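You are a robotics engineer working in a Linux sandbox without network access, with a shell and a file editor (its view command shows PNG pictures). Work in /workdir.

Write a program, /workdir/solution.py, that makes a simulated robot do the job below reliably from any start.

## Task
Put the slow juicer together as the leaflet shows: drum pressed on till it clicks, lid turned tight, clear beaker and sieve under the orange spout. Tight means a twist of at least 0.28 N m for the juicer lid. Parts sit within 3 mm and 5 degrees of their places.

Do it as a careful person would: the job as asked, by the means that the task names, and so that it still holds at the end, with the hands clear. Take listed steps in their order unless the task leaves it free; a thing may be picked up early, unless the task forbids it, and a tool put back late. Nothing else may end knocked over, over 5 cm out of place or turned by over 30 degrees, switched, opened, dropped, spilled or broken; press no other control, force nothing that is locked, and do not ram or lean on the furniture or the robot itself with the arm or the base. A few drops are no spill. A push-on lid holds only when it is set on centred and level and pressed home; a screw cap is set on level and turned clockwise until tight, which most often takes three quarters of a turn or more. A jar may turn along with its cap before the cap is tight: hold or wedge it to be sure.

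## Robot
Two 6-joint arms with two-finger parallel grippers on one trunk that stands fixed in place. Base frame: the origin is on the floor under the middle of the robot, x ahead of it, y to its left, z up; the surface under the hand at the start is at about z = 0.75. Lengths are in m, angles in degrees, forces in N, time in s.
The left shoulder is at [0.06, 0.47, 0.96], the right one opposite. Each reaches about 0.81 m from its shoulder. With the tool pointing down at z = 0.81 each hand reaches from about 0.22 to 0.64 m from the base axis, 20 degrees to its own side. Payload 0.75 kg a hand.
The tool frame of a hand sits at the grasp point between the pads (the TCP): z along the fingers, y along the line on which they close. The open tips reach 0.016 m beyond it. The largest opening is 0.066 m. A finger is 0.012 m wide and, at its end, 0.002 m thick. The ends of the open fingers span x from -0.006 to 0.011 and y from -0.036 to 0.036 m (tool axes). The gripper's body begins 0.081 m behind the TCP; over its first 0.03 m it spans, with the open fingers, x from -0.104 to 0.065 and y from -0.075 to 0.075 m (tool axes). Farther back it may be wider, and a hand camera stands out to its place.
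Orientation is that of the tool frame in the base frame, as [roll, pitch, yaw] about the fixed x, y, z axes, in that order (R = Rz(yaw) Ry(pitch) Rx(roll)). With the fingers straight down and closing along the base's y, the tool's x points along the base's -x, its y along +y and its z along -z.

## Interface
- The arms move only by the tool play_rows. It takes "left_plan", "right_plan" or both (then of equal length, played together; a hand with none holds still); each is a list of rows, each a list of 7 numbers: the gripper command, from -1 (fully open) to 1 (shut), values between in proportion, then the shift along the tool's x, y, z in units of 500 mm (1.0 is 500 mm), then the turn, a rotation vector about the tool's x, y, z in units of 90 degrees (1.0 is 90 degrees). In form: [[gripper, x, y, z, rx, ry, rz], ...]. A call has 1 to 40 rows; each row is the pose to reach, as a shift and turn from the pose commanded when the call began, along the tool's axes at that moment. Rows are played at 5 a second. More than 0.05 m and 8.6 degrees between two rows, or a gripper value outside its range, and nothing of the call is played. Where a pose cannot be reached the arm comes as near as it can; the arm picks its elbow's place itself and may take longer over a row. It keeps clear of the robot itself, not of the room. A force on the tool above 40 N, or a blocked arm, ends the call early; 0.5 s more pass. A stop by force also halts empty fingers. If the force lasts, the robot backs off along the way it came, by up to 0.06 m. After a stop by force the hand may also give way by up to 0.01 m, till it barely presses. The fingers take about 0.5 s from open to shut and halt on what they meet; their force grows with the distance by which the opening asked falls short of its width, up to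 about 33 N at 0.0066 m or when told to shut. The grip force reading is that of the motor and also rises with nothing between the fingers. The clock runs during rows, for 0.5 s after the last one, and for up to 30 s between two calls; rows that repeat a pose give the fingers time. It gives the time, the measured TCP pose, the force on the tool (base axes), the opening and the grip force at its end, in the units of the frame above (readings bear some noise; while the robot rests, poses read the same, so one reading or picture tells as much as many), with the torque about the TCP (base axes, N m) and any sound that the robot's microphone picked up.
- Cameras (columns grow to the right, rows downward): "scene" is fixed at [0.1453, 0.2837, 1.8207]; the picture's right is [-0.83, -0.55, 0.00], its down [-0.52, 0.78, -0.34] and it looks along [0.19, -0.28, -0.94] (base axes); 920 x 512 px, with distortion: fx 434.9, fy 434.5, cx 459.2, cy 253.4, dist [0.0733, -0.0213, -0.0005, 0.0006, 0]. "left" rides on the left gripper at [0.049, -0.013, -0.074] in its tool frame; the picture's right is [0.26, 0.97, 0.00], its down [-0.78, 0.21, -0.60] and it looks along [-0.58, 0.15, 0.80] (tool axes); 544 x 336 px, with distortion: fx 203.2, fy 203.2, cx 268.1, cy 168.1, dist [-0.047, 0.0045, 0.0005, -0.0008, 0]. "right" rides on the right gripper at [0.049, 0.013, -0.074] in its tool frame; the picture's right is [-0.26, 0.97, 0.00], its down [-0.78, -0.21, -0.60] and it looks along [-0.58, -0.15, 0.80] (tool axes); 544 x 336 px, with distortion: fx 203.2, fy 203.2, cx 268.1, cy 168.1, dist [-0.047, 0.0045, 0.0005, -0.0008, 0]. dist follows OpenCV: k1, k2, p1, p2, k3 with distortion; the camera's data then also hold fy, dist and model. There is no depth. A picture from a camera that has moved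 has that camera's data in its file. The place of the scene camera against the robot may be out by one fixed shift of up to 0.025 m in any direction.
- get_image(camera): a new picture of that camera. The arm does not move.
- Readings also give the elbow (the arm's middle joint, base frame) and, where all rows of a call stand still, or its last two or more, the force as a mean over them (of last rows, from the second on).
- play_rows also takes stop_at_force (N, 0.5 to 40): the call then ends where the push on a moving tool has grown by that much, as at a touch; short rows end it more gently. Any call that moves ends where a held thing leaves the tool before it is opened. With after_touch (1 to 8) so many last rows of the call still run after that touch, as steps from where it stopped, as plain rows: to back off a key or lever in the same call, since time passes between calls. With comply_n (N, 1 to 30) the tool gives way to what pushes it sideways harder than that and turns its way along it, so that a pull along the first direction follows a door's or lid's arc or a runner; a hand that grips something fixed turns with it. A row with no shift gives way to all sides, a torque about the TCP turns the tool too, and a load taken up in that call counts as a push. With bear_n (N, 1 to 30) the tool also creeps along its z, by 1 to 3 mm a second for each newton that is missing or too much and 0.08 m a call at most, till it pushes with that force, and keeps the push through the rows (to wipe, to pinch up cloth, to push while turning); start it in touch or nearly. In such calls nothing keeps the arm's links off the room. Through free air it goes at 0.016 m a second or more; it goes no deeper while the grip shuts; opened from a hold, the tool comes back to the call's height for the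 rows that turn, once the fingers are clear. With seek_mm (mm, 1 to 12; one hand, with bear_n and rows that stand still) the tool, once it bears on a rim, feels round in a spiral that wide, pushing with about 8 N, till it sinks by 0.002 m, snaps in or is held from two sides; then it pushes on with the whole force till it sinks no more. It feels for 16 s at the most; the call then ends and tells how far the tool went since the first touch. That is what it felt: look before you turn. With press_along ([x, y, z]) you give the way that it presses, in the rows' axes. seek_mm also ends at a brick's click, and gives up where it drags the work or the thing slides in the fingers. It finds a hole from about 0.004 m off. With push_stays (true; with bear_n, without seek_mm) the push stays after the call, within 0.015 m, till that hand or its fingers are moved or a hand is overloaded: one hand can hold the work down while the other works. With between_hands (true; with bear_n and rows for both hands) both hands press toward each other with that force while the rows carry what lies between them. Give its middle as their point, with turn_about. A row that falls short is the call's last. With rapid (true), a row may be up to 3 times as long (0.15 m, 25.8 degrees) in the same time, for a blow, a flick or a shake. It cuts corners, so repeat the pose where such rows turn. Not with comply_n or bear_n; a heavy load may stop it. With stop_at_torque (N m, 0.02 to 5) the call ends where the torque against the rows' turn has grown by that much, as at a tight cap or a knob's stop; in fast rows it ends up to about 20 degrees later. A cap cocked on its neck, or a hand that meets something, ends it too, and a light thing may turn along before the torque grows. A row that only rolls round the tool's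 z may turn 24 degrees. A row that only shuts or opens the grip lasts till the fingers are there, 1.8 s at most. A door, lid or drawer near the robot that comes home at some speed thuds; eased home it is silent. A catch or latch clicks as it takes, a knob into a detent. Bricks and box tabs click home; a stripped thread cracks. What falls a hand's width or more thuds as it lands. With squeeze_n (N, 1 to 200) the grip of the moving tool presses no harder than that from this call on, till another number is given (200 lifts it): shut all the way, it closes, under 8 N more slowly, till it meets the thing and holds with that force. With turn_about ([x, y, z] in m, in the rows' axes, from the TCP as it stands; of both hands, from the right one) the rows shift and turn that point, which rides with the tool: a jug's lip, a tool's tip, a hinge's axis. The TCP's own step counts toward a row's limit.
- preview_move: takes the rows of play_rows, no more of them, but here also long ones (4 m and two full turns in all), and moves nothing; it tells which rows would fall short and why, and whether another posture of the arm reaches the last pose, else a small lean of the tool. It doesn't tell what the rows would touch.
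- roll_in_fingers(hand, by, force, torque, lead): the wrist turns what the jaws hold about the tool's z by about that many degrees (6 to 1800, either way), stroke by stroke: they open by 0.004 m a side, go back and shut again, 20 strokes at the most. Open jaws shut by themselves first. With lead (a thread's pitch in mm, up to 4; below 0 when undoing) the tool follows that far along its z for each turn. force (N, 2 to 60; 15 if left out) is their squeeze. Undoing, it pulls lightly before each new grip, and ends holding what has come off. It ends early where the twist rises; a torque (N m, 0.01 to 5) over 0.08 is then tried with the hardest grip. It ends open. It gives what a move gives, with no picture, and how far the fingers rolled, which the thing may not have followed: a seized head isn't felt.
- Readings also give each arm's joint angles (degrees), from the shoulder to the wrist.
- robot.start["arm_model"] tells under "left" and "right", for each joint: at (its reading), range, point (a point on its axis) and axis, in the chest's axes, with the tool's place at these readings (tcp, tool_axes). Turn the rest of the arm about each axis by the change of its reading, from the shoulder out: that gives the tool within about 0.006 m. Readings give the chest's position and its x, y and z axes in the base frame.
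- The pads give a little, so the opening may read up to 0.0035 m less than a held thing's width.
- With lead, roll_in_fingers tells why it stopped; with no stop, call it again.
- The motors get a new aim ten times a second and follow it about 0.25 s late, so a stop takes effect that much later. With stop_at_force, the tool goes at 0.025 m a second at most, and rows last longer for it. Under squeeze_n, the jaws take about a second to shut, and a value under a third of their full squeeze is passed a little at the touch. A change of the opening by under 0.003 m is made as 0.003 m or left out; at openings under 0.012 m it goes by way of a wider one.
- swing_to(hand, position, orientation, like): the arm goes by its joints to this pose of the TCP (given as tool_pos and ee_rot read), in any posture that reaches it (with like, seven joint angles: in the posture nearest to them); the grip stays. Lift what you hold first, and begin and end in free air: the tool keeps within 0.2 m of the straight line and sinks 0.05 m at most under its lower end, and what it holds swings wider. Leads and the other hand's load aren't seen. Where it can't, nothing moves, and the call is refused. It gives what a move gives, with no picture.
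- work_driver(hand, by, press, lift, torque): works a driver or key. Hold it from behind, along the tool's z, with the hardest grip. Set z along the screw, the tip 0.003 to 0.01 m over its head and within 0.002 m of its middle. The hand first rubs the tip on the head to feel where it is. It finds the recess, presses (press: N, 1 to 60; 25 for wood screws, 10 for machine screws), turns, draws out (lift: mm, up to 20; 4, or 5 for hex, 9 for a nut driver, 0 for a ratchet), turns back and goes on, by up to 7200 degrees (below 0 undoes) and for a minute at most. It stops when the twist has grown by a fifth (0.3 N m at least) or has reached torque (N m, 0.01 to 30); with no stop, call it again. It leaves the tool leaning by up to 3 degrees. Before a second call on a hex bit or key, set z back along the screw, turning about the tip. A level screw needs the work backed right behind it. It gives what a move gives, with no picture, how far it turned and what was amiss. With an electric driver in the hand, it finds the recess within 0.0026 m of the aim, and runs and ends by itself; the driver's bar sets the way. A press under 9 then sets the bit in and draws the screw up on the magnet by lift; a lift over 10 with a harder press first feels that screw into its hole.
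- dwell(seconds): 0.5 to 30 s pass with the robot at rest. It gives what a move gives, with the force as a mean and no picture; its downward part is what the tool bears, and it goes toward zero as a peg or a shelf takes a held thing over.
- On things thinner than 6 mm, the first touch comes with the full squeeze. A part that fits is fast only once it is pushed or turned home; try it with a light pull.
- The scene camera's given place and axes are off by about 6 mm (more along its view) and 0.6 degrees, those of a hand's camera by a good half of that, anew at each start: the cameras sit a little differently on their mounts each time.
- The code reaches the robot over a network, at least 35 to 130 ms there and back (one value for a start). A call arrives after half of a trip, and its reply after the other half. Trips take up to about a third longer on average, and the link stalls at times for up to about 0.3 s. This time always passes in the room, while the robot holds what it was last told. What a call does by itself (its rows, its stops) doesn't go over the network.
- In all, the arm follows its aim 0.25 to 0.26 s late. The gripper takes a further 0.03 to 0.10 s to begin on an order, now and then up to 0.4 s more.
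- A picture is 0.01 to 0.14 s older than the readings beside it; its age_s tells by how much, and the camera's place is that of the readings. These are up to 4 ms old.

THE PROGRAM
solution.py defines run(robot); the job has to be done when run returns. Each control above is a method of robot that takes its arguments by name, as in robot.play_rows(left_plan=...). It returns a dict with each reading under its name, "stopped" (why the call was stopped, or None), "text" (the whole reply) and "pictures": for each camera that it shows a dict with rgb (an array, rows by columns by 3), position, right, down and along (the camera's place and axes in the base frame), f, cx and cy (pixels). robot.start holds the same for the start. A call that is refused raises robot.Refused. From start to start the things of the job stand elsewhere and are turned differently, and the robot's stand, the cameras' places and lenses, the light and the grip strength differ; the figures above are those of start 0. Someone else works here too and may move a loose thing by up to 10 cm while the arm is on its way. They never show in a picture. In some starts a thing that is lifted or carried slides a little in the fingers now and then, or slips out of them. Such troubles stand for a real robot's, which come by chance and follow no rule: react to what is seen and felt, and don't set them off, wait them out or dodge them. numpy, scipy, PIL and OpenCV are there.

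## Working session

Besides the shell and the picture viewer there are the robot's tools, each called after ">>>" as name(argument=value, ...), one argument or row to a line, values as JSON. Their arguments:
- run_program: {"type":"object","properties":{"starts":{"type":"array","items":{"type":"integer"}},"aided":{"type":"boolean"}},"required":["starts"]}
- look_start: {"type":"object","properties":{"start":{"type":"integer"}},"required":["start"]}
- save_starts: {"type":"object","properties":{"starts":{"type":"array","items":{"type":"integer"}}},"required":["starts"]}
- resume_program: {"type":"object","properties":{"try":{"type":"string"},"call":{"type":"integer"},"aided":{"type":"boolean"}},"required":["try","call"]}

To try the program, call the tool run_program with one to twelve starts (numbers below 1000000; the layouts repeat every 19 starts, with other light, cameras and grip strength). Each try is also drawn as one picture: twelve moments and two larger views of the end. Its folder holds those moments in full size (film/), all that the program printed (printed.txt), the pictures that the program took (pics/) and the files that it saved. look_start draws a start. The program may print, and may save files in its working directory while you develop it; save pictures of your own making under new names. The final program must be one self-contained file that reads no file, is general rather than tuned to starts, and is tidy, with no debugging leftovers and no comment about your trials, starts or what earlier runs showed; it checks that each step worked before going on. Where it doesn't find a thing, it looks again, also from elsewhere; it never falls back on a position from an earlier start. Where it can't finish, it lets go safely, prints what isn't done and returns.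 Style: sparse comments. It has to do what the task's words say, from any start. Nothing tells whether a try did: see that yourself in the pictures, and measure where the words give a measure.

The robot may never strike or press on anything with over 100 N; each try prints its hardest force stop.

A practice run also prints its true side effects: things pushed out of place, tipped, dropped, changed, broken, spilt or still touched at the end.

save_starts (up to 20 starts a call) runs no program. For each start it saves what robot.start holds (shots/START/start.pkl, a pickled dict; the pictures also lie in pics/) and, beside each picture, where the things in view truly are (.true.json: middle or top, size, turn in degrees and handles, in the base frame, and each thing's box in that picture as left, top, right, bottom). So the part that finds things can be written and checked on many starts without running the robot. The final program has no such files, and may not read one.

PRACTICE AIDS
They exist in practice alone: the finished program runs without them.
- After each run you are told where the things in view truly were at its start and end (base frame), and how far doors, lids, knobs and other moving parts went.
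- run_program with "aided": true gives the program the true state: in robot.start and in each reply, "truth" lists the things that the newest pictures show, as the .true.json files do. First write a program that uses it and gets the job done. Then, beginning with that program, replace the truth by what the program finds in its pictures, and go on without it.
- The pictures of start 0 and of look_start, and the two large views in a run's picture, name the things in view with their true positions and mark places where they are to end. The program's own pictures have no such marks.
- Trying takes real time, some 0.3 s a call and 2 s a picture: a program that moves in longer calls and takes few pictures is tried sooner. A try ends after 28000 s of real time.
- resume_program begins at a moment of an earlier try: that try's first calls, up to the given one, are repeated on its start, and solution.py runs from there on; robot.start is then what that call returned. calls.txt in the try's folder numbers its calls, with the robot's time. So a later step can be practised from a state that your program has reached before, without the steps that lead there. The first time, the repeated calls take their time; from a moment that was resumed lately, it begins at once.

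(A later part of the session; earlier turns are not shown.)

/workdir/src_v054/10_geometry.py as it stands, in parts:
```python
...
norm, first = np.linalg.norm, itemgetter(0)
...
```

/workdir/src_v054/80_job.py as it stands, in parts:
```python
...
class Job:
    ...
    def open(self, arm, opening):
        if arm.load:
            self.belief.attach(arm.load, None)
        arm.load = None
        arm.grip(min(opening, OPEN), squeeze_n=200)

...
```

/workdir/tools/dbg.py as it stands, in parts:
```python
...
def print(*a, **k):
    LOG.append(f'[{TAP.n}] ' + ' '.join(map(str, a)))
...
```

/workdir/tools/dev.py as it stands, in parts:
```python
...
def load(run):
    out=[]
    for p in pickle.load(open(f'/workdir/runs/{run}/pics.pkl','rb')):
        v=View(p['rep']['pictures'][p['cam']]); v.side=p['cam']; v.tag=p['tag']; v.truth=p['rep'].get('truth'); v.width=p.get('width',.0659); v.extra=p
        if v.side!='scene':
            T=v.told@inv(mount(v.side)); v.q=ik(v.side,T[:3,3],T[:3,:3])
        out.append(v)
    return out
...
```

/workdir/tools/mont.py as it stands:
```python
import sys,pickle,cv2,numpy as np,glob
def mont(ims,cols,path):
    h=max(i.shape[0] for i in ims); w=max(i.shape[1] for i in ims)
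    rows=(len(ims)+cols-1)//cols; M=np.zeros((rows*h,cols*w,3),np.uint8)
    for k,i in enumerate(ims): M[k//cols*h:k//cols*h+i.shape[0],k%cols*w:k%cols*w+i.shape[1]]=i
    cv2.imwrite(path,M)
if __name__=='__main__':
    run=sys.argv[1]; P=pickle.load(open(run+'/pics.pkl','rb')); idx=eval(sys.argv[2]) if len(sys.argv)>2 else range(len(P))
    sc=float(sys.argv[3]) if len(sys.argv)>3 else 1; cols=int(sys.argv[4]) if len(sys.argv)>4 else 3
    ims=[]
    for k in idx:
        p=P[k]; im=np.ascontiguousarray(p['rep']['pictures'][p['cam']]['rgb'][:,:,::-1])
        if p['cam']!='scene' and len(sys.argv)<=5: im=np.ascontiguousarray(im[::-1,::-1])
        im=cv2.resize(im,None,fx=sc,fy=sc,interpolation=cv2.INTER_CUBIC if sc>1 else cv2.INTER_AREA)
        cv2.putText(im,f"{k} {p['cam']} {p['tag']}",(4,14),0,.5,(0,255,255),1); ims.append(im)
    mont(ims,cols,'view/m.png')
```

```bash
cd /workdir && cat tools/dbg.py | head -120; ls runs | tail -40; sed -n 1,60p tools/slides.py
```

```text
# ================================================================ development hooks
import pickle, time, traceback, base64, zlib
np.set_printoptions(precision=3, suppress=True, linewidth=200)
NAMES = {'slow juicer base': 'base', 'green wiper cage': 'cage', 'clear juice beaker': 'clear beaker', 'froth sieve': 'sieve', 'orange seal': 'seal', 'cone strainer': 'strainer', 'black pulp beaker': 'black beaker', 'brown auger': 'auger', 'cream feed cone': 'feed cone', 'black pusher': 'pusher', 'juicing drum': 'drum', 'juicer lid': 'lid', 'left juicer tray': 'left tray', 'right juicer tray': 'right tray'}
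KEYS = ('time_s', 'left_', 'right_', 'left j', 'right j', 'chest')
TAP = None
class Tap:
    """records every call"""
    def __init__(s, robot):
        global TAP; TAP = s
        s.robot, s.start, s.Refused, s.calls, s.truth, s.first, s.log, s.fresh = robot, robot.start, robot.Refused, [], {}, 0, [], set()
        s.note(robot.start)
    @property
    def n(s): return s.first + len(s.calls)
    def note(s, r):
        if r.get('truth'): s.fresh = set()
        for t in r.get('truth') or []:
            if t['name'] in NAMES: s.truth[NAMES[t['name']]] = t; s.fresh.add(NAMES[t['name']])
    def __getattr__(s, name):
        def call(**kw):
            r = getattr(s.robot, name)(**kw); s.note(r)
            s.calls.append((name, kw, {k: v for k, v in r.items() if k != 'pictures' and k != 'text'}, {c: {k: v for k, v in p.items() if k != 'rgb'} for c, p in (r.get('pictures') or {}).items()}))
            if name != 'get_image':
                odd = [l for l in r['text'].split('\n') if l and not l.startswith(KEYS) and not l.startswith(('truth', 'stops so far'))]
                if odd or r['stopped']: print('   call', s.n, 'says', r['stopped'], '|', ' '.join(odd)[:400])
            return r
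        return call
    def tp(s, name):
        t = s.truth[name]
        return pose([*t['centre'][:2], t['foot_top_z'][0]], turn('z', t['yaw'] + 90))
    def tell(s, name):
        t = s.truth.get(name)
        return t and (t['centre'], t['foot_top_z'], t['yaw'], t['tilt'])
    def dump(s):
        start = {k: v for k, v in s.start.items() if k != 'pictures'}
        pickle.dump((start, s.first, s.calls, s.log), open('tape.pkl', 'wb'))
def mm(v): return (np.asarray(v) * 1000).round(1).tolist()
def frozen(job):
    keep = job.robot
    job.robot = None
    for a in job.arms: a.robot = None
    class P(pickle.Pickler):
        def persistent_id(s, o):
            if isinstance(o, Shape) and (o in FINGERS.values() or any(v is o for v in globals().values())): return next((k for k, v in globals().items() if v is o), None) or ('F1' if o is FINGERS[1] else 'F-1')
            if isinstance(o, type) and globals().get(o.__name__) is o and o.__module__ == Job.__module__: return 'class ' + o.__name__
    import io
    f = io.BytesIO(); P(f).dump(job)
    job.robot = keep
    for a in job.arms: a.robot = keep
    return zlib.compress(f.getvalue())
def thawed(data, robot):
    import io
    class U(pickle.Unpickler):
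        def persistent_load(s, k): return FINGERS[int(k[1:])] if k in ('F1', 'F-1') else globals()[k.replace('class ', '')]
    job = U(io.BytesIO(zlib.decompress(data))).load(); job.robot = robot
    for a in job.arms: a.robot = robot
    t, b, p = juicer(Belief())
    for old, new in zip(job.things, [*t, b, *p]):
        for k, v in vars(new).items():
            if not hasattr(old, k) or k not in ('T', 'parent', 'columns', 'fitted', 'last', 'heading', 'host', 'shape', 'bearer'): setattr(old, k, v)
    return job
def checkpoint(job, tag):
    open(f'state_{TAP.n}_{tag.replace(" ", "_")}.bin', 'wb').write(frozen(job)); print(f'== [{TAP.n}] {tag}  cpu {time.process_time():.0f}')
import builtins
LOG = []
def print(*a, **k):
    LOG.append(f'[{TAP.n}] ' + ' '.join(map(str, a)))
_fit = Belief.fit
def fit(self, view, camera, things, least=0.0):
    before = [inv(camera.world()) @ t.world() for t in things]
    out = _fit(self, view, camera, things, least)
    names = [getattr(t, 'name', 'finger') for t in things]
    TAP.log.append(('fit', getattr(view, 'n', None), names, out, camera.world(), [(getattr(f, 'name', None) or ('F1' if f.shape is FINGERS[1] else 'F-1'), f.world()) for f in self.frames if f.shape and f.T is not None]))
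    if names[0] != 'finger': print('   fit', '; '.join(f'{n[:6]} {s:.2f} d{norm((inv(camera.world()) @ t.world())[:3, 3] - B[:3, 3]) * 1000:.1f}' for n, s, t, B in zip(names, out, things, before) if s > 0 or n == names[0]))
    return out
Belief.fit = fit
_look = Arm.look
def look(self):
    v = _look(self); v.n = TAP.n; TAP.log.append(('look', v.n, self.name, self.joints.q, self.width, {k: TAP.truth[k] for k in TAP.fresh})); return v
Arm.look = look
_follow = Arm.follow
def follow(self, path, free=True, **o):
    q0 = self.joints.q; x = self.lag.x.copy(); r = _follow(self, path, free, **o)
    miss = chain(self.joints.q)[0][:3, 3] - chain(path[-1])[0][:3, 3]
    TAP.log.append(('move', TAP.n, self.name, q0, np.array(path), self.joints.q, x, free, self.force, self.load and self.load.name))
    p = self.load; off = ' off ' + str(mm(gap(p.goal(), p.world())[:3])) if p and p.offset()[0] < .01 else ''
    print('     move', self.name[0], len(path), 'by', mm(chain(path[-1])[0][:3, 3] - chain(q0)[0][:3, 3]), 'miss', mm(miss), 'F', self.force.tolist(), 'w', mm(self.width), off)
    return r
Arm.follow = follow
_play = Arm.play
def play(self, commands, **o):
    r = _play(self, commands, **o)
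    if sys._getframe(1).f_code.co_name in ('push', 'stroke', 'pull'): print('     play', self.name[0], sys._getframe(1).f_code.co_name, mm(self.pose[:3, 3]), 'F', self.force.tolist(), 'T', self.torque.tolist(), 'w', mm(self.width))
    return r
Arm.play = play
def rel(job, part):
    t = TAP
    if part.T is None: return part.name + ' unknown'
    s = f'{part.name} belief {mm(gap(part.goal(), part.world())[:3])} {part.offset()[2]:.1f}'
    if part.name in t.fresh and 'base' in t.truth:
        seat = sum(p.seat for p in [part] + [h for h in (part.host, getattr(part.host, 'host', 0), getattr(getattr(part.host, 'host', 0), 'host', 0)) if isinstance(h, Part)])
        s += f" true {mm(apply(inv(t.tp('base')), t.tp(part.name)[:3, 3]) - seat)} {t.truth[part.name]['tilt']} yaw {t.truth[part.name]['yaw'] - t.truth['base']['yaw']}"
    return s
def wrap(name, after=None, before=None):
    f = getattr(Job, name)
    def g(job, *a, **k):
        if before: before(job, *a)
        r = f(job, *a, **k)
        if after: after(job, r, *a)
        return r
    setattr(Job, name, g)
wrap('choose', lambda job, r, arm, part: print('  choose', part.name, arm.name, np.round(r, 1).tolist()))
wrap('seated', lambda job, r, arm, part, *a: print('  SEATED' if r else '  NOT SEATED', rel(job, part)))
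wrap('lower', lambda job, r, arm, part: print('  lowered', rel(job, part)))
wrap('watch', lambda job, r, arm, *o: print('    watch', rel(job, arm.load)))
wrap('close', lambda job, r, arm, part: print('  held', mm(arm.width)))
wrap('adopt', lambda job, r, found: print('  survey: missing', [p.name for p in job.missing()], '; '.join(p.name[:5] + ' ' + ' '.join('%.2f' % f[0] for f in sorted(found, key=first, reverse=True) if f[1] is p)[:14] for p in job.parts if any(f[1] is p for f in found))))
wrap('view_base', lambda job, r, *a: print('  base at', job.base.place, round(bearing(job.base.world()[:3, 0]), 1), TAP.tell('base')))
045_start82
045_start83
045_start84
045_start85
045_start86
045_start87
045_start88
045_start89
045_start90
045_start91
046_start81
046_start82
046_start84
046_start89
048_start89
049_start84
050_start92
050_start93
050_start94
050_start95
051_start94
052_start94
053_start68
053_start69
053_start72
053_start77
053_start92
053_start94
054_start100
054_start101
054_start102
054_start103
054_start104
054_start105
054_start106
054_start107
054_start96
054_start97
054_start98
054_start99
from cases import *
import collections
S=collections.defaultdict(list)
for pat in sys.argv[1:]:
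  for f in sorted(glob.glob(f'/workdir/runs/{pat}*/cases.pkl')):
    C=pickle.load(open(f,'rb')); prev=None; k=0
    for c in C:
        if c['who']!='watch': k=0; continue
        k+=1
        if k in (2,3):
            try: job=thawed(c['job'],None)
            except Exception as e: continue
            arm=[a for a in job.arms if a.name==c['arm']][0]; p=arm.load
            S[p.name,k-1].append((round((apply(inv(p.T),PINCH)[2]-p.hold)*1000,1),f.split('/')[-2][:3]+'_'+f.split('/')[-2][9:]))
for k in sorted(S):
    v=np.array([x[0] for x in S[k]]); print(k,len(v),np.percentile(v,(0,10,50,90)).round(1),sorted(S[k])[-4:])
```

```bash
cd /workdir && for d in runs/04[15]_* runs/054_* runs/032_* runs/021_*; do n=$(grep -c -i "slipped\|slid" $d/printed.txt 2>/dev/null); [ "$n" != "0" ] && echo "$d: $(grep -i 'slipped\|slid' $d/printed.txt | tr '\n' '|' | cut -c1-300)"; done
```

```text
runs/041_start68: [245] Seal: it slipped out of the fingers.|
runs/041_start70: [126] Sieve: it slipped out of the fingers.|[242] Seal: it slipped out of the fingers.|
runs/041_start73: [225] Seal: it slipped out of the fingers.|[284] Strainer: it slipped out of the fingers.|
runs/041_start76: [237] Seal: it slipped out of the fingers.|
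runs/045_start82: Drum: it slipped out of the fingers.|
runs/045_start84: Drum: it slipped out of the fingers.|
runs/045_start86: Strainer: it slipped out of the fingers.|
runs/045_start88: Auger: it slipped out of the fingers.|
runs/045_start90: Cage: it slipped out of the fingers.|
runs/054_start105: [305] Auger: it slipped out of the fingers.|[325] Auger: it slipped out of the fingers.|
runs/032_start45: [340] Lid: it slipped out of the fingers.|
runs/021_start40: Seal: it slipped out of the fingers.|
runs/021_start43: Seal: it slipped out of the fingers.|
```

```bash
cd /workdir && awk -F'[][]' '$2>=290 && $2<=345' runs/054_start105/log.txt | cut -c1-260; sed -n 120,200p tools/dbg.py
```

```text
[290]      move r 1 by [0.3, 0.9, 0.8] miss [0.3, 0.5, 0.4] F [3.9, 4.7, 0.8] w 2.2  off [0.3, 0.7, 2.9]
[290]   lowered strainer belief [0.3, 0.7, 2.9] 0.1 true [0.0, 0.0, 2.0] 1 yaw 38.0
[292]      move r 6 by [-8.9, -8.0, 32.3] miss [0.6, -0.0, 1.3] F [1.4, 2.3, -0.2] w 17.2 
[294]    fit strain 0.83 d0.6; base 0.85 d0.1; clear  0.60 d0.1; black  0.55 d0.0; sieve 0.76 d0.1; drum 0.73 d0.0; seal 0.39 d0.0; cage 0.76 d0.0
[294]    fit strain 0.82 d0.5; base 0.85 d0.1; clear  0.59 d0.1; black  0.55 d0.0; sieve 0.76 d0.1; drum 0.73 d0.0; seal 0.39 d0.0; cage 0.76 d0.0
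[294]    fit strain 0.82 d0.8; base 0.85 d0.1; clear  0.59 d0.1; black  0.50 d0.0; sieve 0.76 d0.1; drum 0.73 d0.0; seal 0.39 d0.0; cage 0.76 d0.0
[294]   SEATED strainer belief [0.6, 0.1, 0.2] 0.6 true [1.0, 0.0, -0.0] 0 yaw 37.0
[294] == [294] before auger  cpu 108
[294]   choose auger left [inf, 20.0, 0.0, -130.0, -130.0]
[294]   choose auger right [3.7, 20.0, 0.0, 30.0, 50.0]
[295]      move r 12 by [-8.5, -236.6, -65.3] miss [-1.1, 0.8, -0.7] F [-0.3, 0.1, -0.3] w 66.0 
[296]    fit auger 0.76 d2.0
[296]    fit auger 0.76 d2.1
[296]    fit auger 0.76 d5.3
[297]      move r 5 by [19.0, 9.2, -50.2] miss [2.1, -1.0, -0.3] F [0.0, -0.7, -1.8] w 34.1 
[298]    fit auger 0.73 d1.3
[298]    fit auger 0.73 d1.3
[298]    fit auger 0.73 d1.4
[299]      move r 1 by [-1.6, 1.3, -1.8] miss [-0.2, -2.1, -0.4] F [-2.8, -1.4, -1.4] w 34.1 
[300]      move r 1 by [0.2, 2.1, 0.4] miss [0.7, -0.6, 0.2] F [-0.7, -0.5, -1.4] w 34.1 
[301]      move r 4 by [4.7, 3.7, -17.3] miss [-0.1, -0.3, 1.8] F [-1.0, 0.2, -0.3] w 34.1 
[302]   held 12.7
[303]      move r 5 by [-0.0, -0.0, 24.9] miss [0.8, 1.6, 0.2] F [1.7, 2.2, -1.0] w 12.7 
[304]    fit auger 0.70 d0.4
[304]    fit auger 0.70 d0.3
[304]    fit auger 0.68 d5.0
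[304]     watch auger belief [-5.2, -209.7, -85.6] 1.7 true [-7.6, -211.4, -86.0] 1 yaw 1.0
[305]    call 305 says stopped in row 6 (right hand): the held thing left the tool; the commanded pose is now the measured one | stopped in row 6 (right hand): the held thing left the tool; the commanded pose is now the measured one
[305] Auger: it slipped out of the fingers.
[307]      move r 9 by [-9.1, -5.5, 57.8] miss [0.6, 0.7, -0.2] F [2.2, 2.0, 1.1] w 14.0 
[307]   recovered
[308]      move r 6 by [-19.3, 6.6, -16.5] miss [0.2, -0.3, -1.3] F [1.9, -0.7, -0.6] w 66.0 
[310]    fit right  0.70 d1.0
[311]      move r 6 by [-53.7, -59.3, -50.1] miss [0.6, -0.2, 1.7] F [3.3, 1.8, 0.7] w 66.0 
[312]    fit right  0.67 d0.2
[313]      move r 12 by [34.7, 38.8, -7.3] miss [-0.7, 0.9, -0.2] F [0.1, -0.2, -0.6] w 66.0 
[314]    fit right  0.55 d0.3
[314]   survey: missing [] auger 0.51 0.28 0.26
[314]   SOUGHT auger [433.1, -237.5, 754.0] 0 true ([0.43, -0.24, 0.788], [0.754, 0.823], -87.0, 0)
[314]   choose auger left [inf, 20.0, 0.0, -130.0, -130.0]
[314]   choose auger right [3.7, 20.0, 0.0, 30.0, 50.0]
[315]      move r 8 by [18.6, 16.3, -33.6] miss [0.5, -0.1, -0.2] F [1.8, 0.8, -0.6] w 66.0 
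[316]    fit auger 0.78 d1.2
[316]    fit auger 0.78 d1.1
[316]    fit auger 0.78 d2.8
[317]      move r 5 by [16.1, 8.4, -50.3] miss [-1.1, -0.5, 1.1] F [-2.1, -1.1, -0.5] w 34.1 
[318]    fit auger 0.75 d0.5
[318]    fit auger 0.75 d0.3
[318]    fit auger 0.76 d0.5
[319]      move r 2 by [2.3, 1.1, -3.5] miss [0.5, 0.8, -0.8] F [1.1, 0.4, -0.6] w 34.1 
[320]      move r 4 by [4.9, 2.4, -16.3] miss [-0.4, -1.0, -0.1] F [-0.5, -0.9, -1.1] w 34.1 
[321]      move r 1 by [0.4, 1.0, 0.1] miss [-0.2, -0.9, -0.1] F [-0.6, -0.8, -1.4] w 34.1 
[322]   held 12.7
[323]      move r 6 by [-0.0, -0.0, 24.9] miss [0.6, 0.4, -0.8] F [3.4, 1.2, -1.6] w 12.7 
[324]    fit auger 0.71 d0.8
[324]    fit auger 0.72 d0.8
[324]    fit auger 0.69 d4.4
[324]     watch auger belief [-4.3, -196.2, -86.6] 2.1 true [-6.1, -197.3, -87.0] 1 yaw 4.0
[325]    call 325 says stopped in row 7 (right hand): the held thing left the tool; the commanded pose is now the measured one | stopped in row 7 (right hand): the held thing left the tool; the commanded pose is now the measured one
[325] Auger: it slipped out of the fingers.
[326]    call 326 says None | heard: thud, thud
[327]      move r 9 by [-8.6, -4.9, 58.2] miss [0.1, 1.1, -1.5] F [1.3, 0.9, 0.5] w 14.0 
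[327]   recovered
[328]      move r 6 by [-19.3, 5.5, -21.0] miss [0.1, 1.0, -1.2] F [4.4, 3.2, 0.6] w 65.9 
[330]    fit right  0.72 d0.9
[331]      move r 6 by [-53.7, -62.5, -50.4] miss [1.1, -0.6, 0.4] F [4.5, 1.5, 0.5] w 65.9 
[332]    fit right  0.68 d0.2
[333]      move r 12 by [35.5, 40.5, -5.7] miss [-1.3, -0.7, -0.8] F [-1.7, -1.1, -2.6] w 65.9 
[334]    fit right  0.67 d0.2
[334]   survey: missing ['auger'] auger 0.19 0.17 0.17
[335]      move r 15 by [-134.9, -221.9, 167.4] miss [1.3, 2.6, -0.2] F [1.7, 1.5, 2.0] w 65.9 
[336]      move l 14 by [187.9, -305.9, -104.1] miss [-0.5, -0.4, -0.8] F [-5.6, 3.4, -2.4] w 65.9 
[337]    fit left t 0.74 d1.1
[338]      move l 6 by [-54.3, 64.2, -49.7] miss [2.7, -0.1, 0.5] F [2.5, -1.2, -0.2] w 65.9 
[339]    fit left t 0.76 d1.0
[340]      move l 12 by [38.7, -32.8, -7.3] miss [1.1, 0.3, -0.6] F [1.3, -1.5, 0.3] w 65.9 
[341]    fit left t 0.74 d0.5
[341]   survey: missing ['auger'] auger 0.19 0.18 0.17
[342]      move l 12 by [14.5, 146.6, 58.3] miss [1.6, 0.6, -0.2] F [2.4, -0.5, -0.8] w 65.9 
[343]    fit left t 0.74 d0.8
[344]      move l 6 by [-57.1, 40.8, -50.6] miss [1.7, -0.8, 1.6] F [1.0, -0.3, 1.0] w 65.9 
[345]    fit left t 0.79 d0.5
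wrap('view_base', lambda job, r, *a: print('  base at', job.base.place, round(bearing(job.base.world()[:3, 0]), 1), TAP.tell('base')))
wrap('seek', lambda job, r, part: print('  SOUGHT', part.name, mm(part.place), round(lean(part.world())), 'true', TAP.tell(part.name)))
wrap('locate', lambda job, r, t: print('  LOCATED', t.name, mm(t.place), round(bearing(t.world()[:3, 0]), 1), TAP.tell(t.name)))
wrap('orient', lambda job, r, part: print('  ORIENTED', round(bearing(part.world()[:3, 0]), 1), round(lean(part.world())), 'true', TAP.tell(part.name)))
wrap('recover', lambda job, r, t: print('  recovered'))
CASES = []
_see = Job.see
def see(job, arm, thing, *a, **k):
    amid = k.get('amid') or (len(a) > 2 and a[2])
    CASES.append(dict(n=TAP.n + 1, who=sys._getframe(1).f_code.co_name, arm=arm.name, things=[t.name for t in [thing] + [t for t in job.assembly() if amid and t is not thing]], args=a, kw=k, job=frozen(job)))
    r = _see(job, arm, thing, *a, **k); CASES[-1]['truth'] = {k: TAP.truth[k] for k in TAP.fresh}
    return r
Job.see = see
wrap('mount', None, lambda job, part: checkpoint(job, 'before ' + part.name))
wrap('bring_base', None, lambda job: checkpoint(job, 'found'))
import sys
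STATE = None
_run = run
def resume(job, tag):
    if tag == 'found': job.bring_base()
    for part in job.parts:
        if not part.fitted: job.mount(part)
    job.withdraw()
def run(robot):
    tap = Tap(robot)
    try:
        if STATE: tap.first = STATE[0]; resume(thawed(base64.b64decode(STATE[1]), tap), STATE[2])
        else: _run(tap)
    except Exception: print('CRASH', traceback.format_exc())
    tap.dump(); pickle.dump(CASES, open('cases.pkl', 'wb')); open('log.txt', 'w').write('\n'.join(LOG) + '\n')
    builtins.print('\n'.join(l[:200] for l in LOG if not l.split('] ', 1)[1].startswith((' ', '=='))))
```

```bash
cd /workdir && for d in runs/0*; do if [ -f $d/log.txt ]; then grep -H -B3 "slipped" $d/log.txt | grep "says" | cut -c1-260; fi; done | tail -50; cat runs/045_start88/calls.txt | head -5; cat tools/pm.py
```

```text
runs/018_start26/log.txt-[317]    call 317 says stopped in row 8 (right hand): the held thing left the tool; the commanded pose is now the measured one | stopped in row 8 (right hand): the held thing left the tool; the commanded pose is now the measured one
runs/022_start40/log.txt-[209]    call 209 says stopped in row 6 (left hand): the held thing left the tool; the commanded pose is now the measured one | stopped in row 6 (left hand): the held thing left the tool; the commanded pose is now the measured one
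runs/032_start45/log.txt-[340]    call 340 says stopped in row 8 (right hand): the held thing left the tool; the commanded pose is now the measured one | stopped in row 8 (right hand): the held thing left the tool; the commanded pose is now the measured one
runs/037_start57/log.txt-[241]    call 241 says stopped in row 4 (left hand): the held thing left the tool; the commanded pose is now the measured one | stopped in row 4 (left hand): the held thing left the tool; the commanded pose is now the measured one
runs/041_start68/log.txt-[245]    call 245 says stopped in row 12 (left hand): the held thing left the tool; the commanded pose is now the measured one | stopped in row 12 (left hand): the held thing left the tool; the commanded pose is now the measured one
runs/041_start70/log.txt-[126]    call 126 says stopped in row 6 (left hand): the held thing left the tool; the commanded pose is now the measured one | stopped in row 6 (left hand): the held thing left the tool; the commanded pose is now the measured one
runs/041_start70/log.txt-[242]    call 242 says stopped in row 8 (left hand): the held thing left the tool; the commanded pose is now the measured one | stopped in row 8 (left hand): the held thing left the tool; the commanded pose is now the measured one
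runs/041_start73/log.txt-[225]    call 225 says stopped in row 9 (left hand): the held thing left the tool; the commanded pose is now the measured one | stopped in row 9 (left hand): the held thing left the tool; the commanded pose is now the measured one
runs/041_start73/log.txt-[284]    call 284 says stopped in row 12 (right hand): the held thing left the tool; the commanded pose is now the measured one | stopped in row 12 (right hand): the held thing left the tool; the commanded pose is now the measured one
runs/041_start76/log.txt-[237]    call 237 says stopped in row 21 (left hand): the held thing left the tool; the commanded pose is now the measured one | stopped in row 21 (left hand): the held thing left the tool; the commanded pose is now the measured one
runs/050_start92/log.txt-[132]    call 132 says None | heard: thud
runs/050_start92/log.txt-[539]    call 539 says None | heard: thud
runs/050_start92/log.txt-[604]    call 604 says None | heard: thud
runs/050_start92/log.txt-[971]    call 971 says None | heard: thud
runs/050_start93/log.txt-[81]    call 81 says None | heard: thud
runs/050_start95/log.txt-[79]    call 79 says None | heard: thud
runs/054_start105/log.txt-[305]    call 305 says stopped in row 6 (right hand): the held thing left the tool; the commanded pose is now the measured one | stopped in row 6 (right hand): the held thing left the tool; the commanded pose is now the measured one
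runs/054_start105/log.txt-[325]    call 325 says stopped in row 7 (right hand): the held thing left the tool; the commanded pose is now the measured one | stopped in row 7 (right hand): the held thing left the tool; the commanded pose is now the measured one
1 2.0 s swing_to
2 3.6 s swing_to
3 6.2 s play_rows
4 6.2 s get_image
5 10.6 s play_rows
"""pm.py RUN "calls" scale cols [crop x0,y0,x1,y1]: montage of a run's pictures"""
import cv2,glob,sys,numpy as np
sys.path.insert(0,'/workdir/tools')
from mont import mont
def rundir(r): return glob.glob(f'/workdir/runs/{r}*')[0]
def picfiles(run):
    calls=[int(l.split()[0]) for l in open(run+'/calls.txt') if 'get_image' in l]
    fs=sorted([f for f in glob.glob(run+'/pics/*.png') if not f.split('/')[-1].startswith('000')],key=lambda f:int(f.split('/')[-1].split('_')[0]))
    return dict(zip(calls[::-1],fs[::-1]))
if __name__=='__main__':
  run=rundir(sys.argv[1]); ims=[]; F=picfiles(run)
  sc=float(sys.argv[3]) if len(sys.argv)>3 else 1; cols=int(sys.argv[4]) if len(sys.argv)>4 else 3
  for k in eval(sys.argv[2]):
    if k in F:
        f=F[k]; im=cv2.imread(f)
        if 'scene' not in f: im=im[::-1,::-1].copy()
        if len(sys.argv)>5: x0,y0,x1,y1=eval(sys.argv[5]); im=im[y0:y1,x0:x1]
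        im=(255*(im/255.)**.8).astype(np.uint8)
        im=cv2.resize(im,None,fx=sc,fy=sc,interpolation=cv2.INTER_CUBIC if sc>1 else cv2.INTER_AREA); cv2.putText(im,f'{k} '+f.split('_')[-1][:-4],(4,14),0,.5,(0,255,255),1); ims.append(im)
  mont(ims,cols,'/workdir/view/m.png')
```

```bash
cd /workdir && ls runs/054_start107 runs/054_start107/film | head -40; grep "SEATED" runs/054_start107/log.txt | cut -c1-160; grep "SEATED" runs/054_start98/log.txt | cut -c1-160; grep -h "survey: missing\|SOUGHT" runs/04[1-9]*/log.txt runs/05[04]*/log.txt | grep -B1 SOUGHT | grep -v '^--' | cut -c1-170 | paste - - | sed 's/survey: missing//' | awk '{$1=$1};1' | cut -c1-210 | head -70
```

```text
runs/054_start107:
calls.txt
cases.pkl
film
film.png
log.txt
pics
printed.txt
solution.py
state_107_before_black_beaker.bin
state_136_before_sieve.bin
state_168_before_drum.bin
state_209_before_seal.bin
state_238_before_cage.bin
state_23_found.bin
state_270_before_strainer.bin
state_313_before_auger.bin
state_347_before_lid.bin
state_416_before_feed_cone.bin
state_442_before_pusher.bin
state_79_before_clear_beaker.bin
tape.pkl

runs/054_start107/film:
00_0s.png
01_31s.png
02_89s.png
03_114s.png
04_166s.png
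05_209s.png
06_300s.png
07_373s.png
08_519s.png
09_643s.png
10_844s.png
11_928s.png
[107]   SEATED clear beaker belief [-0.3, -0.4, -0.5] 0.1 true [-0.4, 0.0, 0.0] 0 yaw -33.0
[136]   SEATED black beaker belief [-0.5, -0.4, 0.9] 0.7 true [-0.6, -0.0, 0.0] 0 yaw 27.0
[168]   SEATED sieve belief [-0.7, 0.2, -0.4] 0.3 true [-0.4, 0.0, 0.0] 0 yaw -72.0
[200]   SEATED drum belief [0.5, -0.4, 0.7] 0.1 true [0.0, 1.0, 1.0] 0 yaw 0.0
[238]   SEATED seal belief [-0.5, 0.3, 0.1] 0.4 true [0.0, -0.0, -0.0] 0 yaw -33.0
[270]   SEATED cage belief [0.3, -1.4, 0.1] 0.2 true [-0.0, -2.0, -0.0] 0 yaw -36.0
[313]   SEATED strainer belief [0.4, -0.8, -0.2] 0.8 true [-0.0, -2.0, -0.0] 0 yaw 45.0
[347]   SEATED auger belief [0.6, 0.9, -0.2] 0.5 true [0.0, -0.0, -0.0] 0 yaw -12.0
[382]   SEATED lid belief [0.9, 0.8, 1.9] 0.6 true [0.0, -0.0, 3.0] 0 yaw -2.0
[442]   SEATED feed cone belief [0.5, 0.1, 0.3] 0.2 true [0.0, -0.0, -0.0] 0 yaw 38.0
[478]   SEATED pusher belief [-0.5, 0.7, 0.3] 0.4 true [1.0, 1.0, -0.0] 0 yaw 58.0
[106]   SEATED clear beaker belief [0.0, -0.1, -0.6] 0.2 true [-1.6, -0.0, 0.0] 0 yaw -14.0
[135]   SEATED black beaker belief [-0.7, -0.6, 0.7] 0.4 true [-0.4, -0.0, 0.0] 0 yaw 34.0
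[162]   SEATED sieve belief [0.2, -0.1, 0.1] 0.1 true [-0.6, 0.0, 0.0] 0 yaw -67.0
[192]   SEATED drum belief [0.4, 0.2, 0.6] 0.1 true [-0.0, 1.0, 1.0] 0 yaw 1.0
[235]   SEATED seal belief [-0.4, 0.2, 0.1] 0.4 true [0.0, -0.0, -0.0] 0 yaw -18.0
[269]   SEATED cage belief [0.7, -1.3, 0.0] 0.1 true [1.0, -1.0, -0.0] 0 yaw -29.0
[306]   SEATED strainer belief [0.2, -0.3, -0.3] 0.6 true [0.0, -1.0, -0.0] 0 yaw 43.0
[342]   SEATED auger belief [0.6, 0.8, -0.1] 0.6 true [-1.0, -0.0, -0.0] 0 yaw 34.0
[434]   SEATED lid belief [0.9, 0.5, 2.1] 0.9 true [0.0, -1.0, 3.0] 0 yaw 1.0
[497]   SEATED feed cone belief [0.4, -0.8, -0.4] 0.6 true [0.0, -0.0, -0.0] 0 yaw 46.0
[531]   SEATED pusher belief [0.9, 0.2, -0.2] 0.8 true [1.0, 0.0, -0.0] 0 yaw 83.0
[135] [] sieve 0.61 0.17 0.17 [135] SOUGHT sieve [388.1, 369.5, 754.0] 0 true ([0.386, 0.369, 0.769], [0.754, 0.785], -96.0, 0)
[248] [] drum 0.37 0.19 0.12 [248] SOUGHT drum [398.7, 492.6, 754.0] 0 true ([0.4, 0.488, 0.783], [0.754, 0.812], -34.0, 3)
[318] [] drum 0.33 0.13 0.12 [318] SOUGHT drum [316.3, 491.0, 754.0] 0 true ([0.32, 0.49, 0.783], [0.754, 0.813], -45.0, 3)
[385] [] drum 0.34 0.13 0.11 [385] SOUGHT drum [318.0, 490.7, 754.0] 0 true ([0.318, 0.489, 0.783], [0.754, 0.813], -48.0, 3)
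[452] [] drum 0.35 0.13 0.12 [452] SOUGHT drum [317.0, 489.6, 754.0] 0 true ([0.317, 0.488, 0.783], [0.753, 0.813], -48.0, 3)
[294] [] strai 0.67 0.29 0.25 [294] SOUGHT strainer [303.4, -479.1, 776.0] 79 true ([0.324, -0.399, 0.781], [0.736, 0.827], 128.0, 80)
[294] [] strai 0.67 0.28 0.23 [294] SOUGHT strainer [297.4, -476.1, 776.0] 79 true ([0.324, -0.399, 0.781], [0.736, 0.827], 128.0, 80)
[323] [] strai 0.59 0.28 0.27 [323] SOUGHT strainer [299.4, -477.7, 776.0] 79 true ([0.324, -0.399, 0.781], [0.736, 0.827], 128.0, 80)
[399] [] strai 0.52 0.30 0.25 [399] SOUGHT strainer [239.3, -355.4, 776.0] 79 true ([0.324, -0.399, 0.781], [0.736, 0.827], 128.0, 80)
[294] [] strai 0.67 0.27 0.22 [294] SOUGHT strainer [339.4, -380.1, 776.0] 79 true ([0.324, -0.399, 0.781], [0.736, 0.827], 128.0, 80)
[319] [] strai 0.61 0.34 0.29 [319] SOUGHT strainer [372.1, -508.3, 754.0] 0 true ([0.373, -0.494, 0.786], [0.754, 0.819], -72.0, 0)
[196] [] seal 0.65 [196] SOUGHT seal [472.3, 271.0, 754.0] 0 true ([0.464, 0.269, 0.759], [0.754, 0.764], -103.0, 0)
[426] [] pushe 0.59 0.26 0.24 [426] SOUGHT pusher [499.9, -433.2, 754.0] 0 true ([0.492, -0.442, 0.79], [0.754, 0.826], -89.0, 0)
[207] [] seal 0.60 [207] SOUGHT seal [434.0, 356.6, 754.0] 0 true ([0.434, 0.355, 0.759], [0.754, 0.764], -93.0, 0)
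[139] [] clear 0.32 0.30 0.29 [139] SOUGHT clear beaker [253.2, 226.1, 783.5] 90 true ([0.278, 0.232, 0.783], [0.754, 0.813], -71.0, 90)
[165] [] clear 0.47 0.38 0.35 [165] SOUGHT clear beaker [269.8, 367.5, 754.0] 0 true ([0.273, 0.366, 0.786], [0.754, 0.818], 165.0, 180)
[229] [] clear 0.46 0.34 0.32 [229] SOUGHT clear beaker [293.4, 362.0, 754.0] 0 true ([0.295, 0.362, 0.786], [0.754, 0.818], 81.0, 180)
[289] [] clear 0.45 0.32 0.29 [289] SOUGHT clear beaker [292.3, 365.1, 754.0] 0 true ([0.296, 0.362, 0.786], [0.754, 0.818], 73.0, 180)
[352] [] clear 0.46 0.33 0.31 [352] SOUGHT clear beaker [296.0, 361.1, 754.0] 0 true ([0.296, 0.361, 0.786], [0.754, 0.818], 64.0, 180)
[416] [] clear 0.48 0.35 0.31 [416] SOUGHT clear beaker [292.8, 364.3, 754.0] 0 true ([0.294, 0.362, 0.786], [0.754, 0.818], 47.0, 180)
[440] [] clear 0.49 0.31 0.29 [440] SOUGHT clear beaker [298.4, 364.1, 754.0] 0 true ([0.298, 0.362, 0.786], [0.754, 0.818], 43.0, 180)
[547] [] drum 0.55 0.21 0.19 [547] SOUGHT drum [381.1, 309.8, 754.0] 0 true ([0.382, 0.31, 0.779], [0.754, 0.804], -91.0, 0)
[612] [] seal 0.51 [612] SOUGHT seal [311.1, 55.3, 762.0] 0 true ([0.313, 0.054, 0.771], [0.761, 0.781], -73.0, 15)
[648] [] seal 0.39 [648] SOUGHT seal [274.5, 357.4, 754.0] 0 true ([0.271, 0.359, 0.77], [0.75, 0.79], -11.0, 53)
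[675] [] cage 0.64 0.24 0.23 [675] SOUGHT cage [383.0, 154.4, 754.0] 0 true ([0.385, 0.154, 0.781], [0.754, 0.809], -91.0, 0)
[730] [] strai 0.59 0.33 0.27 [730] SOUGHT strainer [396.2, -410.7, 754.0] 0 true ([0.396, -0.413, 0.786], [0.754, 0.819], -85.0, 0)
[791] [] auger 0.37 0.24 0.23 [791] SOUGHT auger [267.5, -287.6, 754.0] 0 true ([0.27, -0.289, 0.788], [0.754, 0.823], -88.0, 0)
[912] [] feed 0.74 0.41 0.34 [912] SOUGHT feed cone [274.1, -379.8, 754.0] 0 true ([0.275, -0.382, 0.771], [0.754, 0.788], -91.0, 0)
[979] [] pushe 0.38 0.20 0.20 [979] SOUGHT pusher [252.6, -521.3, 754.0] 0 true ([0.255, -0.52, 0.79], [0.754, 0.826], 4.0, 180)
[988] [] pushe 0.41 0.17 0.15 [988] SOUGHT pusher [256.6, -520.3, 754.0] 0 true ([0.255, -0.52, 0.79], [0.754, 0.826], 4.0, 180)
[997] [] pushe 0.42 0.17 0.17 [997] SOUGHT pusher [254.6, -519.3, 754.0] 0 true ([0.255, -0.52, 0.79], [0.754, 0.826], 4.0, 180)
[1006] [] pushe 0.37 0.18 0.16 [1006] SOUGHT pusher [255.6, -521.3, 754.0] 0 true ([0.255, -0.52, 0.79], [0.754, 0.826], 4.0, 180)
[1015] [] pushe 0.40 0.17 0.17 [1015] SOUGHT pusher [256.6, -517.3, 754.0] 0 true ([0.255, -0.52, 0.79], [0.754, 0.826], 4.0, 180)
[1027] [] pushe 0.38 0.17 0.15 [1027] SOUGHT pusher [256.3, -520.0, 754.0] 0 true ([0.255, -0.52, 0.79], [0.754, 0.826], 4.0, 180)
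[1039] [] pushe 0.39 0.17 0.16 [1039] SOUGHT pusher [255.6, -520.5, 754.0] 0 true ([0.255, -0.52, 0.79], [0.754, 0.826], 4.0, 180)
[88] [] clear 0.28 0.25 0.24 [88] SOUGHT clear beaker [406.6, 299.6, 783.5] 90 true ([0.382, 0.313, 0.783], [0.745, 0.821], 62.0, 90)
[92] [] clear 0.31 0.29 0.28 [92] SOUGHT clear beaker [478.6, 338.2, 783.5] 90 true ([0.455, 0.342, 0.783], [0.741, 0.825], -97.0, 90)
[204] [] seal 0.69 [204] SOUGHT seal [316.4, 220.6, 754.0] 0 true ([0.32, 0.218, 0.759], [0.754, 0.764], -86.0, 0)
[314] [] auger 0.51 0.28 0.26 [314] SOUGHT auger [433.1, -237.5, 754.0] 0 true ([0.43, -0.24, 0.788], [0.754, 0.823], -87.0, 0)
[354] [] auger 0.28 0.27 0.21 [354] SOUGHT auger [660.0, -594.3, 766.0] 80 true ([0.621, -0.443, 0.022], [-0.011, 0.054], 54.0, 82)
[361] [] auger 0.36 0.34 0.33 [361] SOUGHT auger [676.0, -566.3, 766.0] 80 true ([0.621, -0.443, 0.022], [-0.011, 0.054], 54.0, 82)
[368] [] auger 0.34 0.34 0.33 [368] SOUGHT auger [677.0, -601.3, 766.0] 80 true ([0.621, -0.443, 0.022], [-0.011, 0.054], 54.0, 82)
[375] [] auger 0.36 0.34 0.33 [375] SOUGHT auger [678.0, -612.3, 766.0] 80 true ([0.621, -0.443, 0.022], [-0.011, 0.054], 54.0, 82)
[382] [] auger 0.34 0.34 0.32 [382] SOUGHT auger [676.0, -560.3, 766.0] 80 true ([0.621, -0.443, 0.022], [-0.011, 0.054], 54.0, 82)
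[389] [] auger 0.35 0.34 0.32 [389] SOUGHT auger [674.0, -559.3, 766.0] 80 true ([0.621, -0.443, 0.022], [-0.011, 0.054], 54.0, 82)
[401] [] lid 0.49 0.17 0.15 [401] SOUGHT lid [418.5, -231.5, 754.0] 0 true ([0.418, -0.227, 0.796], [0.754, 0.838], -89.0, 0)
```

```bash
cd /workdir && cat > /tmp/endoff.py <<'E'
import pickle,glob,sys,numpy as np,collections
N={'slow juicer base': 'base', 'green wiper cage': 'cage', 'clear juice beaker': 'clear', 'froth sieve': 'sieve', 'orange seal': 'seal', 'cone strainer': 'strainer', 'black pulp beaker': 'black', 'brown auger': 'auger', 'cream feed cone': 'cone', 'black pusher': 'pusher', 'juicing drum': 'drum', 'juicer lid': 'lid'}
S=collections.defaultdict(list)
for pat in sys.argv[1:]:
  for f in sorted(glob.glob(f'/workdir/runs/{pat}*/tape.pkl')):
    start,first,calls,log=pickle.load(open(f,'rb'))
    last={}
    for c in calls:
        tr={N[t['name']]:t for t in c[2].get('truth') or [] if t['name'] in N}
        if 'base' in tr:
            b=tr['base']; a=np.radians(b['yaw']+90); R=np.array([[np.cos(a),np.sin(a)],[-np.sin(a),np.cos(a)]])
            for k,t in tr.items():
                d=R@(np.array(t['centre'][:2])-b['centre'][:2])*1000
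                if k in('clear','sieve'): d[1]-=94
                if k=='black': d[1]+=94
                last[k]=(d,t['tilt'],t['centre'][2])
    row=[]
    for k in ('clear','black','sieve','drum','seal','cage','strainer','auger','lid','cone','pusher'):
        if k in last and np.linalg.norm(last[k][0])<20: S[k].append(last[k][0]); row.append(f'{k[:3]} {np.linalg.norm(last[k][0]):.1f}')
    print(f.split('/')[-2],' '.join(row))
for k,v in S.items():
    v=np.array(v); print(k,len(v),v.mean(0).round(2),v.std(0).round(2),np.sort(np.linalg.norm(v,axis=1))[-4:].round(1))
E
python3 /tmp/endoff.py 054 041 032
```

```text
054_start100 cle 0.9 bla 0.9 sie 0.9 dru 1.0 sea 0.0 cag 1.0 str 1.0 aug 0.0 lid 0.0 con 0.0 pus 1.0
054_start101 cle 1.7 bla 1.4 sie 2.4 dru 1.0 sea 0.0 cag 0.0 str 1.0 aug 1.0 lid 0.0 con 0.0 pus 1.4
054_start102 cle 0.9 bla 0.9 sie 1.9 dru 1.0 sea 0.0 cag 0.0 str 1.4 aug 0.0 lid 0.0 con 0.0 pus 1.0
054_start103 cle 1.1 bla 0.7 sie 0.3 dru 1.0 sea 1.0 cag 1.0 str 1.0 aug 0.0 lid 0.0 con 0.0 pus 1.4
054_start104 cle 0.9 bla 0.9 sie 0.9 dru 1.0 sea 1.0 cag 1.4 str 1.4 aug 0.0 lid 0.0 con 0.0 pus 1.0
054_start105 cle 1.0 bla 1.0 sie 1.6 dru 1.0 sea 0.0 cag 1.4 str 1.0
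054_start106 cle 0.7 bla 1.3 sie 0.7 dru 1.0 sea 0.0 cag 1.0 str 0.0 aug 0.0 lid 0.0 con 0.0 pus 0.0
054_start107 cle 0.4 bla 0.6 sie 0.4 dru 1.0 sea 0.0 cag 1.0 str 2.0 aug 0.0 lid 0.0 con 0.0 pus 1.4
054_start96 cle 1.4 bla 1.1 sie 2.3 dru 1.0 sea 0.0 cag 1.0 str 1.0 aug 0.0 lid 0.0 con 0.0 pus 0.0
054_start97 cle 1.2 bla 0.4 sie 1.6 dru 1.0 sea 1.0 cag 2.0 str 2.0 aug 0.0 lid 0.0 con 1.0 pus 1.0
054_start98 cle 1.6 bla 0.4 sie 1.6 dru 1.0 sea 1.4 cag 1.0 str 1.4 aug 1.4 lid 0.0 con 0.0 pus 1.0
054_start99 cle 0.6 bla 1.6 sie 1.2 dru 1.0 sea 1.0 cag 1.4 str 1.4 aug 0.0 lid 0.0 con 0.0 pus 1.0
041_start68 cle 0.6 bla 1.7 sie 0.6 dru 1.0 sea 1.0 cag 0.0 str 1.4 aug 0.0 lid 0.0 con 0.0 pus 1.0
041_start69 cle 1.4 bla 0.2 sie 0.9 dru 1.0 sea 1.0 cag 0.0 str 1.0 aug 0.0 lid 0.0 con 1.0 pus 1.0
041_start70 cle 0.9 bla 0.7 sie 0.9 dru 1.0 sea 0.0 cag 0.0 str 1.0 aug 1.0 lid 0.0 con 0.0 pus 0.0
041_start71 cle 1.7 bla 1.2 sie 1.7 dru 1.0 sea 1.0 cag 0.0 str 1.4 aug 0.0 lid 0.0 con 0.0 pus 0.0
041_start72 cle 0.9 bla 1.6 sie 0.9 dru 1.0 sea 0.0 cag 1.0 str 0.0 aug 1.0 lid 0.0 con 0.0 pus 1.4
041_start73 cle 0.6 bla 0.6 sie 0.6 dru 1.0 sea 0.0 cag 1.0
041_start74 cle 1.1 bla 0.1 sie 0.1 dru 1.0 sea 1.0 cag 0.0 str 1.0 aug 0.0 lid 0.0 con 0.0 pus 1.4
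041_start75 cle 1.0 bla 1.2 sie 1.0 dru 1.0 sea 0.0 cag 1.0 str 0.0 aug 1.0 lid 0.0 con 1.0 pus 1.0
041_start76 cle 1.6 bla 1.0 sie 1.0 dru 1.0 sea 0.0 cag 0.0 str 1.0 aug 1.0 lid 0.0 con 0.0 pus 1.4
041_start77 cle 1.6 bla 0.3 sie 1.6 dru 1.0 sea 1.0 cag 0.0 str 1.4 aug 0.0 lid 0.0 con 0.0 pus 1.0
041_start78 cle 1.5 bla 0.3 sie 2.3 dru 1.0 sea 1.0 cag 1.4 str 1.0 aug 1.0 lid 0.0 con 0.0 pus 1.0
041_start79 cle 1.4 bla 1.0 sie 0.4 dru 1.0 sea 1.0 cag 0.0 str 1.4 aug 0.0 lid 0.0 con 0.0 pus 1.0
032_start45 cle 1.5 bla 1.3 sie 1.9 dru 1.0 sea 0.0 cag 1.0 str 1.4 aug 0.0 lid 0.0 con 1.0 pus 1.0
032_start46 cle 1.4 bla 1.2 sie 1.7 dru 1.0 sea 1.0 cag 0.0 str 0.0 aug 1.0 lid 0.0 con 0.0 pus 1.0
032_start47 cle 1.1 bla 0.7 sie 1.1 dru 1.0 sea 1.4 cag 2.0 str 0.0 aug 1.0 lid 0.0 con 0.0 pus 1.0
032_start48 cle 2.1 bla 1.3 sie 1.3 dru 1.0 sea 0.0 cag 1.4 str 0.0 aug 1.0 lid 0.0 con 1.0 pus 1.4
032_start49 cle 1.4 bla 0.6 sie 1.4 dru 1.0 sea 0.0 cag 0.0 str 1.0 aug 0.0 lid 0.0 con 1.0 pus 1.0
032_start50 cle 0.5 bla 1.0 sie 0.5 dru 1.0 sea 0.0 cag 1.0 str 0.0 aug 0.0 lid 0.0 con 1.0 pus 1.0
032_start51 cle 1.0 bla 0.5 sie 1.0 dru 1.0 sea 0.0 cag 0.0 str 1.4 aug 0.0 lid 0.0 con 0.0 pus 1.4
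032_start52 cle 1.4 bla 0.4 sie 1.0 dru 1.0 sea 0.0 cag 1.0 str 1.0 aug 0.0 lid 0.0 con 0.0 pus 0.0
032_start53 cle 0.5 bla 1.3 sie 0.5 dru 1.0 sea 1.0 cag 2.0 str 1.0 aug 0.0 lid 0.0 con 0.0 pus 0.0
032_start54 cle 0.5 bla 0.9 sie 0.6 dru 1.0 sea 1.0 cag 1.0 str 1.0 aug 1.0 lid 0.0 con 0.0 pus 0.0
032_start55 
032_start56 cle 1.0 bla 0.7 sie 1.0 dru 1.4 sea 1.0 cag 1.4 str 0.0 aug 1.0 lid 0.0 con 1.0 pus 1.0
clear 35 [-0.23 -0.15] [0.98 0.61] [1.6 1.7 1.7 2.1]
black 35 [-0.19  0.03] [0.75 0.6 ] [1.4 1.6 1.6 1.7]
sieve 35 [-0.21 -0.29] [0.97 0.75] [1.9 2.3 2.3 2.4]
drum 35 [-0.  1.] [0.18 0.02] [1.  1.  1.  1.4]
seal 35 [-0.04 -0.18] [0.51 0.5 ] [1.  1.  1.4 1.4]
cage 35 [ 0.3  -0.12] [0.7  0.68] [1.4 2.  2.  2. ]
strainer 34 [ 0.12 -0.43] [0.75 0.69] [1.4 1.4 2.  2. ]
auger 33 [-0.09 -0.12] [0.45 0.41] [1.  1.  1.  1.4]
lid 33 [0. 0.] [0. 0.] [0. 0. 0. 0.]
cone 33 [0.09 0.07] [0.38 0.3 ] [1. 1. 1. 1.]
pusher 33 [0.38 0.41] [0.6 0.6] [1.4 1.4 1.4 1.4]
```

```bash
cd /workdir && cat > /tmp/moved.py <<'E'
import pickle,glob,sys,numpy as np,collections
n=0
for pat in sys.argv[1:]:
  for f in sorted(glob.glob(f'/workdir/runs/{pat}*/tape.pkl')):
    try: start,first,calls,log=pickle.load(open(f,'rb'))
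    except Exception as e: continue
    if not any(c[2].get('truth') for c in calls): continue
    n+=1; last={}; out=[]; shut=-1
    for k,c in enumerate(calls):
        r=c[2]
        hands=[np.array(r[s+'_tool_pos']) for s in ('left','right') if s+'_tool_pos' in r]
        for t in r.get('truth') or []:
            p=np.array(t['centre'])
            if t['name'] in last:
                k0,p0=last[t['name']]
                if np.linalg.norm((p-p0)[:2])>.012:
                    near=min(np.linalg.norm(np.array(cc[2][s+'_tool_pos'])-p0) for cc in calls[k0:k+1] for s in ('left','right') if s+'_tool_pos' in cc[2])
                    if near>(.1 if 'base' in t['name'] else .055): out.append(f"{t['name'].split()[-1]}@{k0+first}-{k+first} d{np.linalg.norm((p-p0)[:2])*1000:.0f} z{p0[2]:.3f}")
            last[t['name']]=(k,p)
    if out: print(f.split('/')[-2],'; '.join(out)[:230])
print(n)
E
python3 /tmp/moved.py 018 019 032 037 041 054
```

```text
Traceback (most recent call last):
  File "/tmp/moved.py", line 17, in <module>
    near=min(np.linalg.norm(np.array(cc[2][s+'_tool_pos'])-p0) for cc in calls[k0:k+1] for s in ('left','right') if s+'_tool_pos' in cc[2])
ValueError: min() iterable argument is empty
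```

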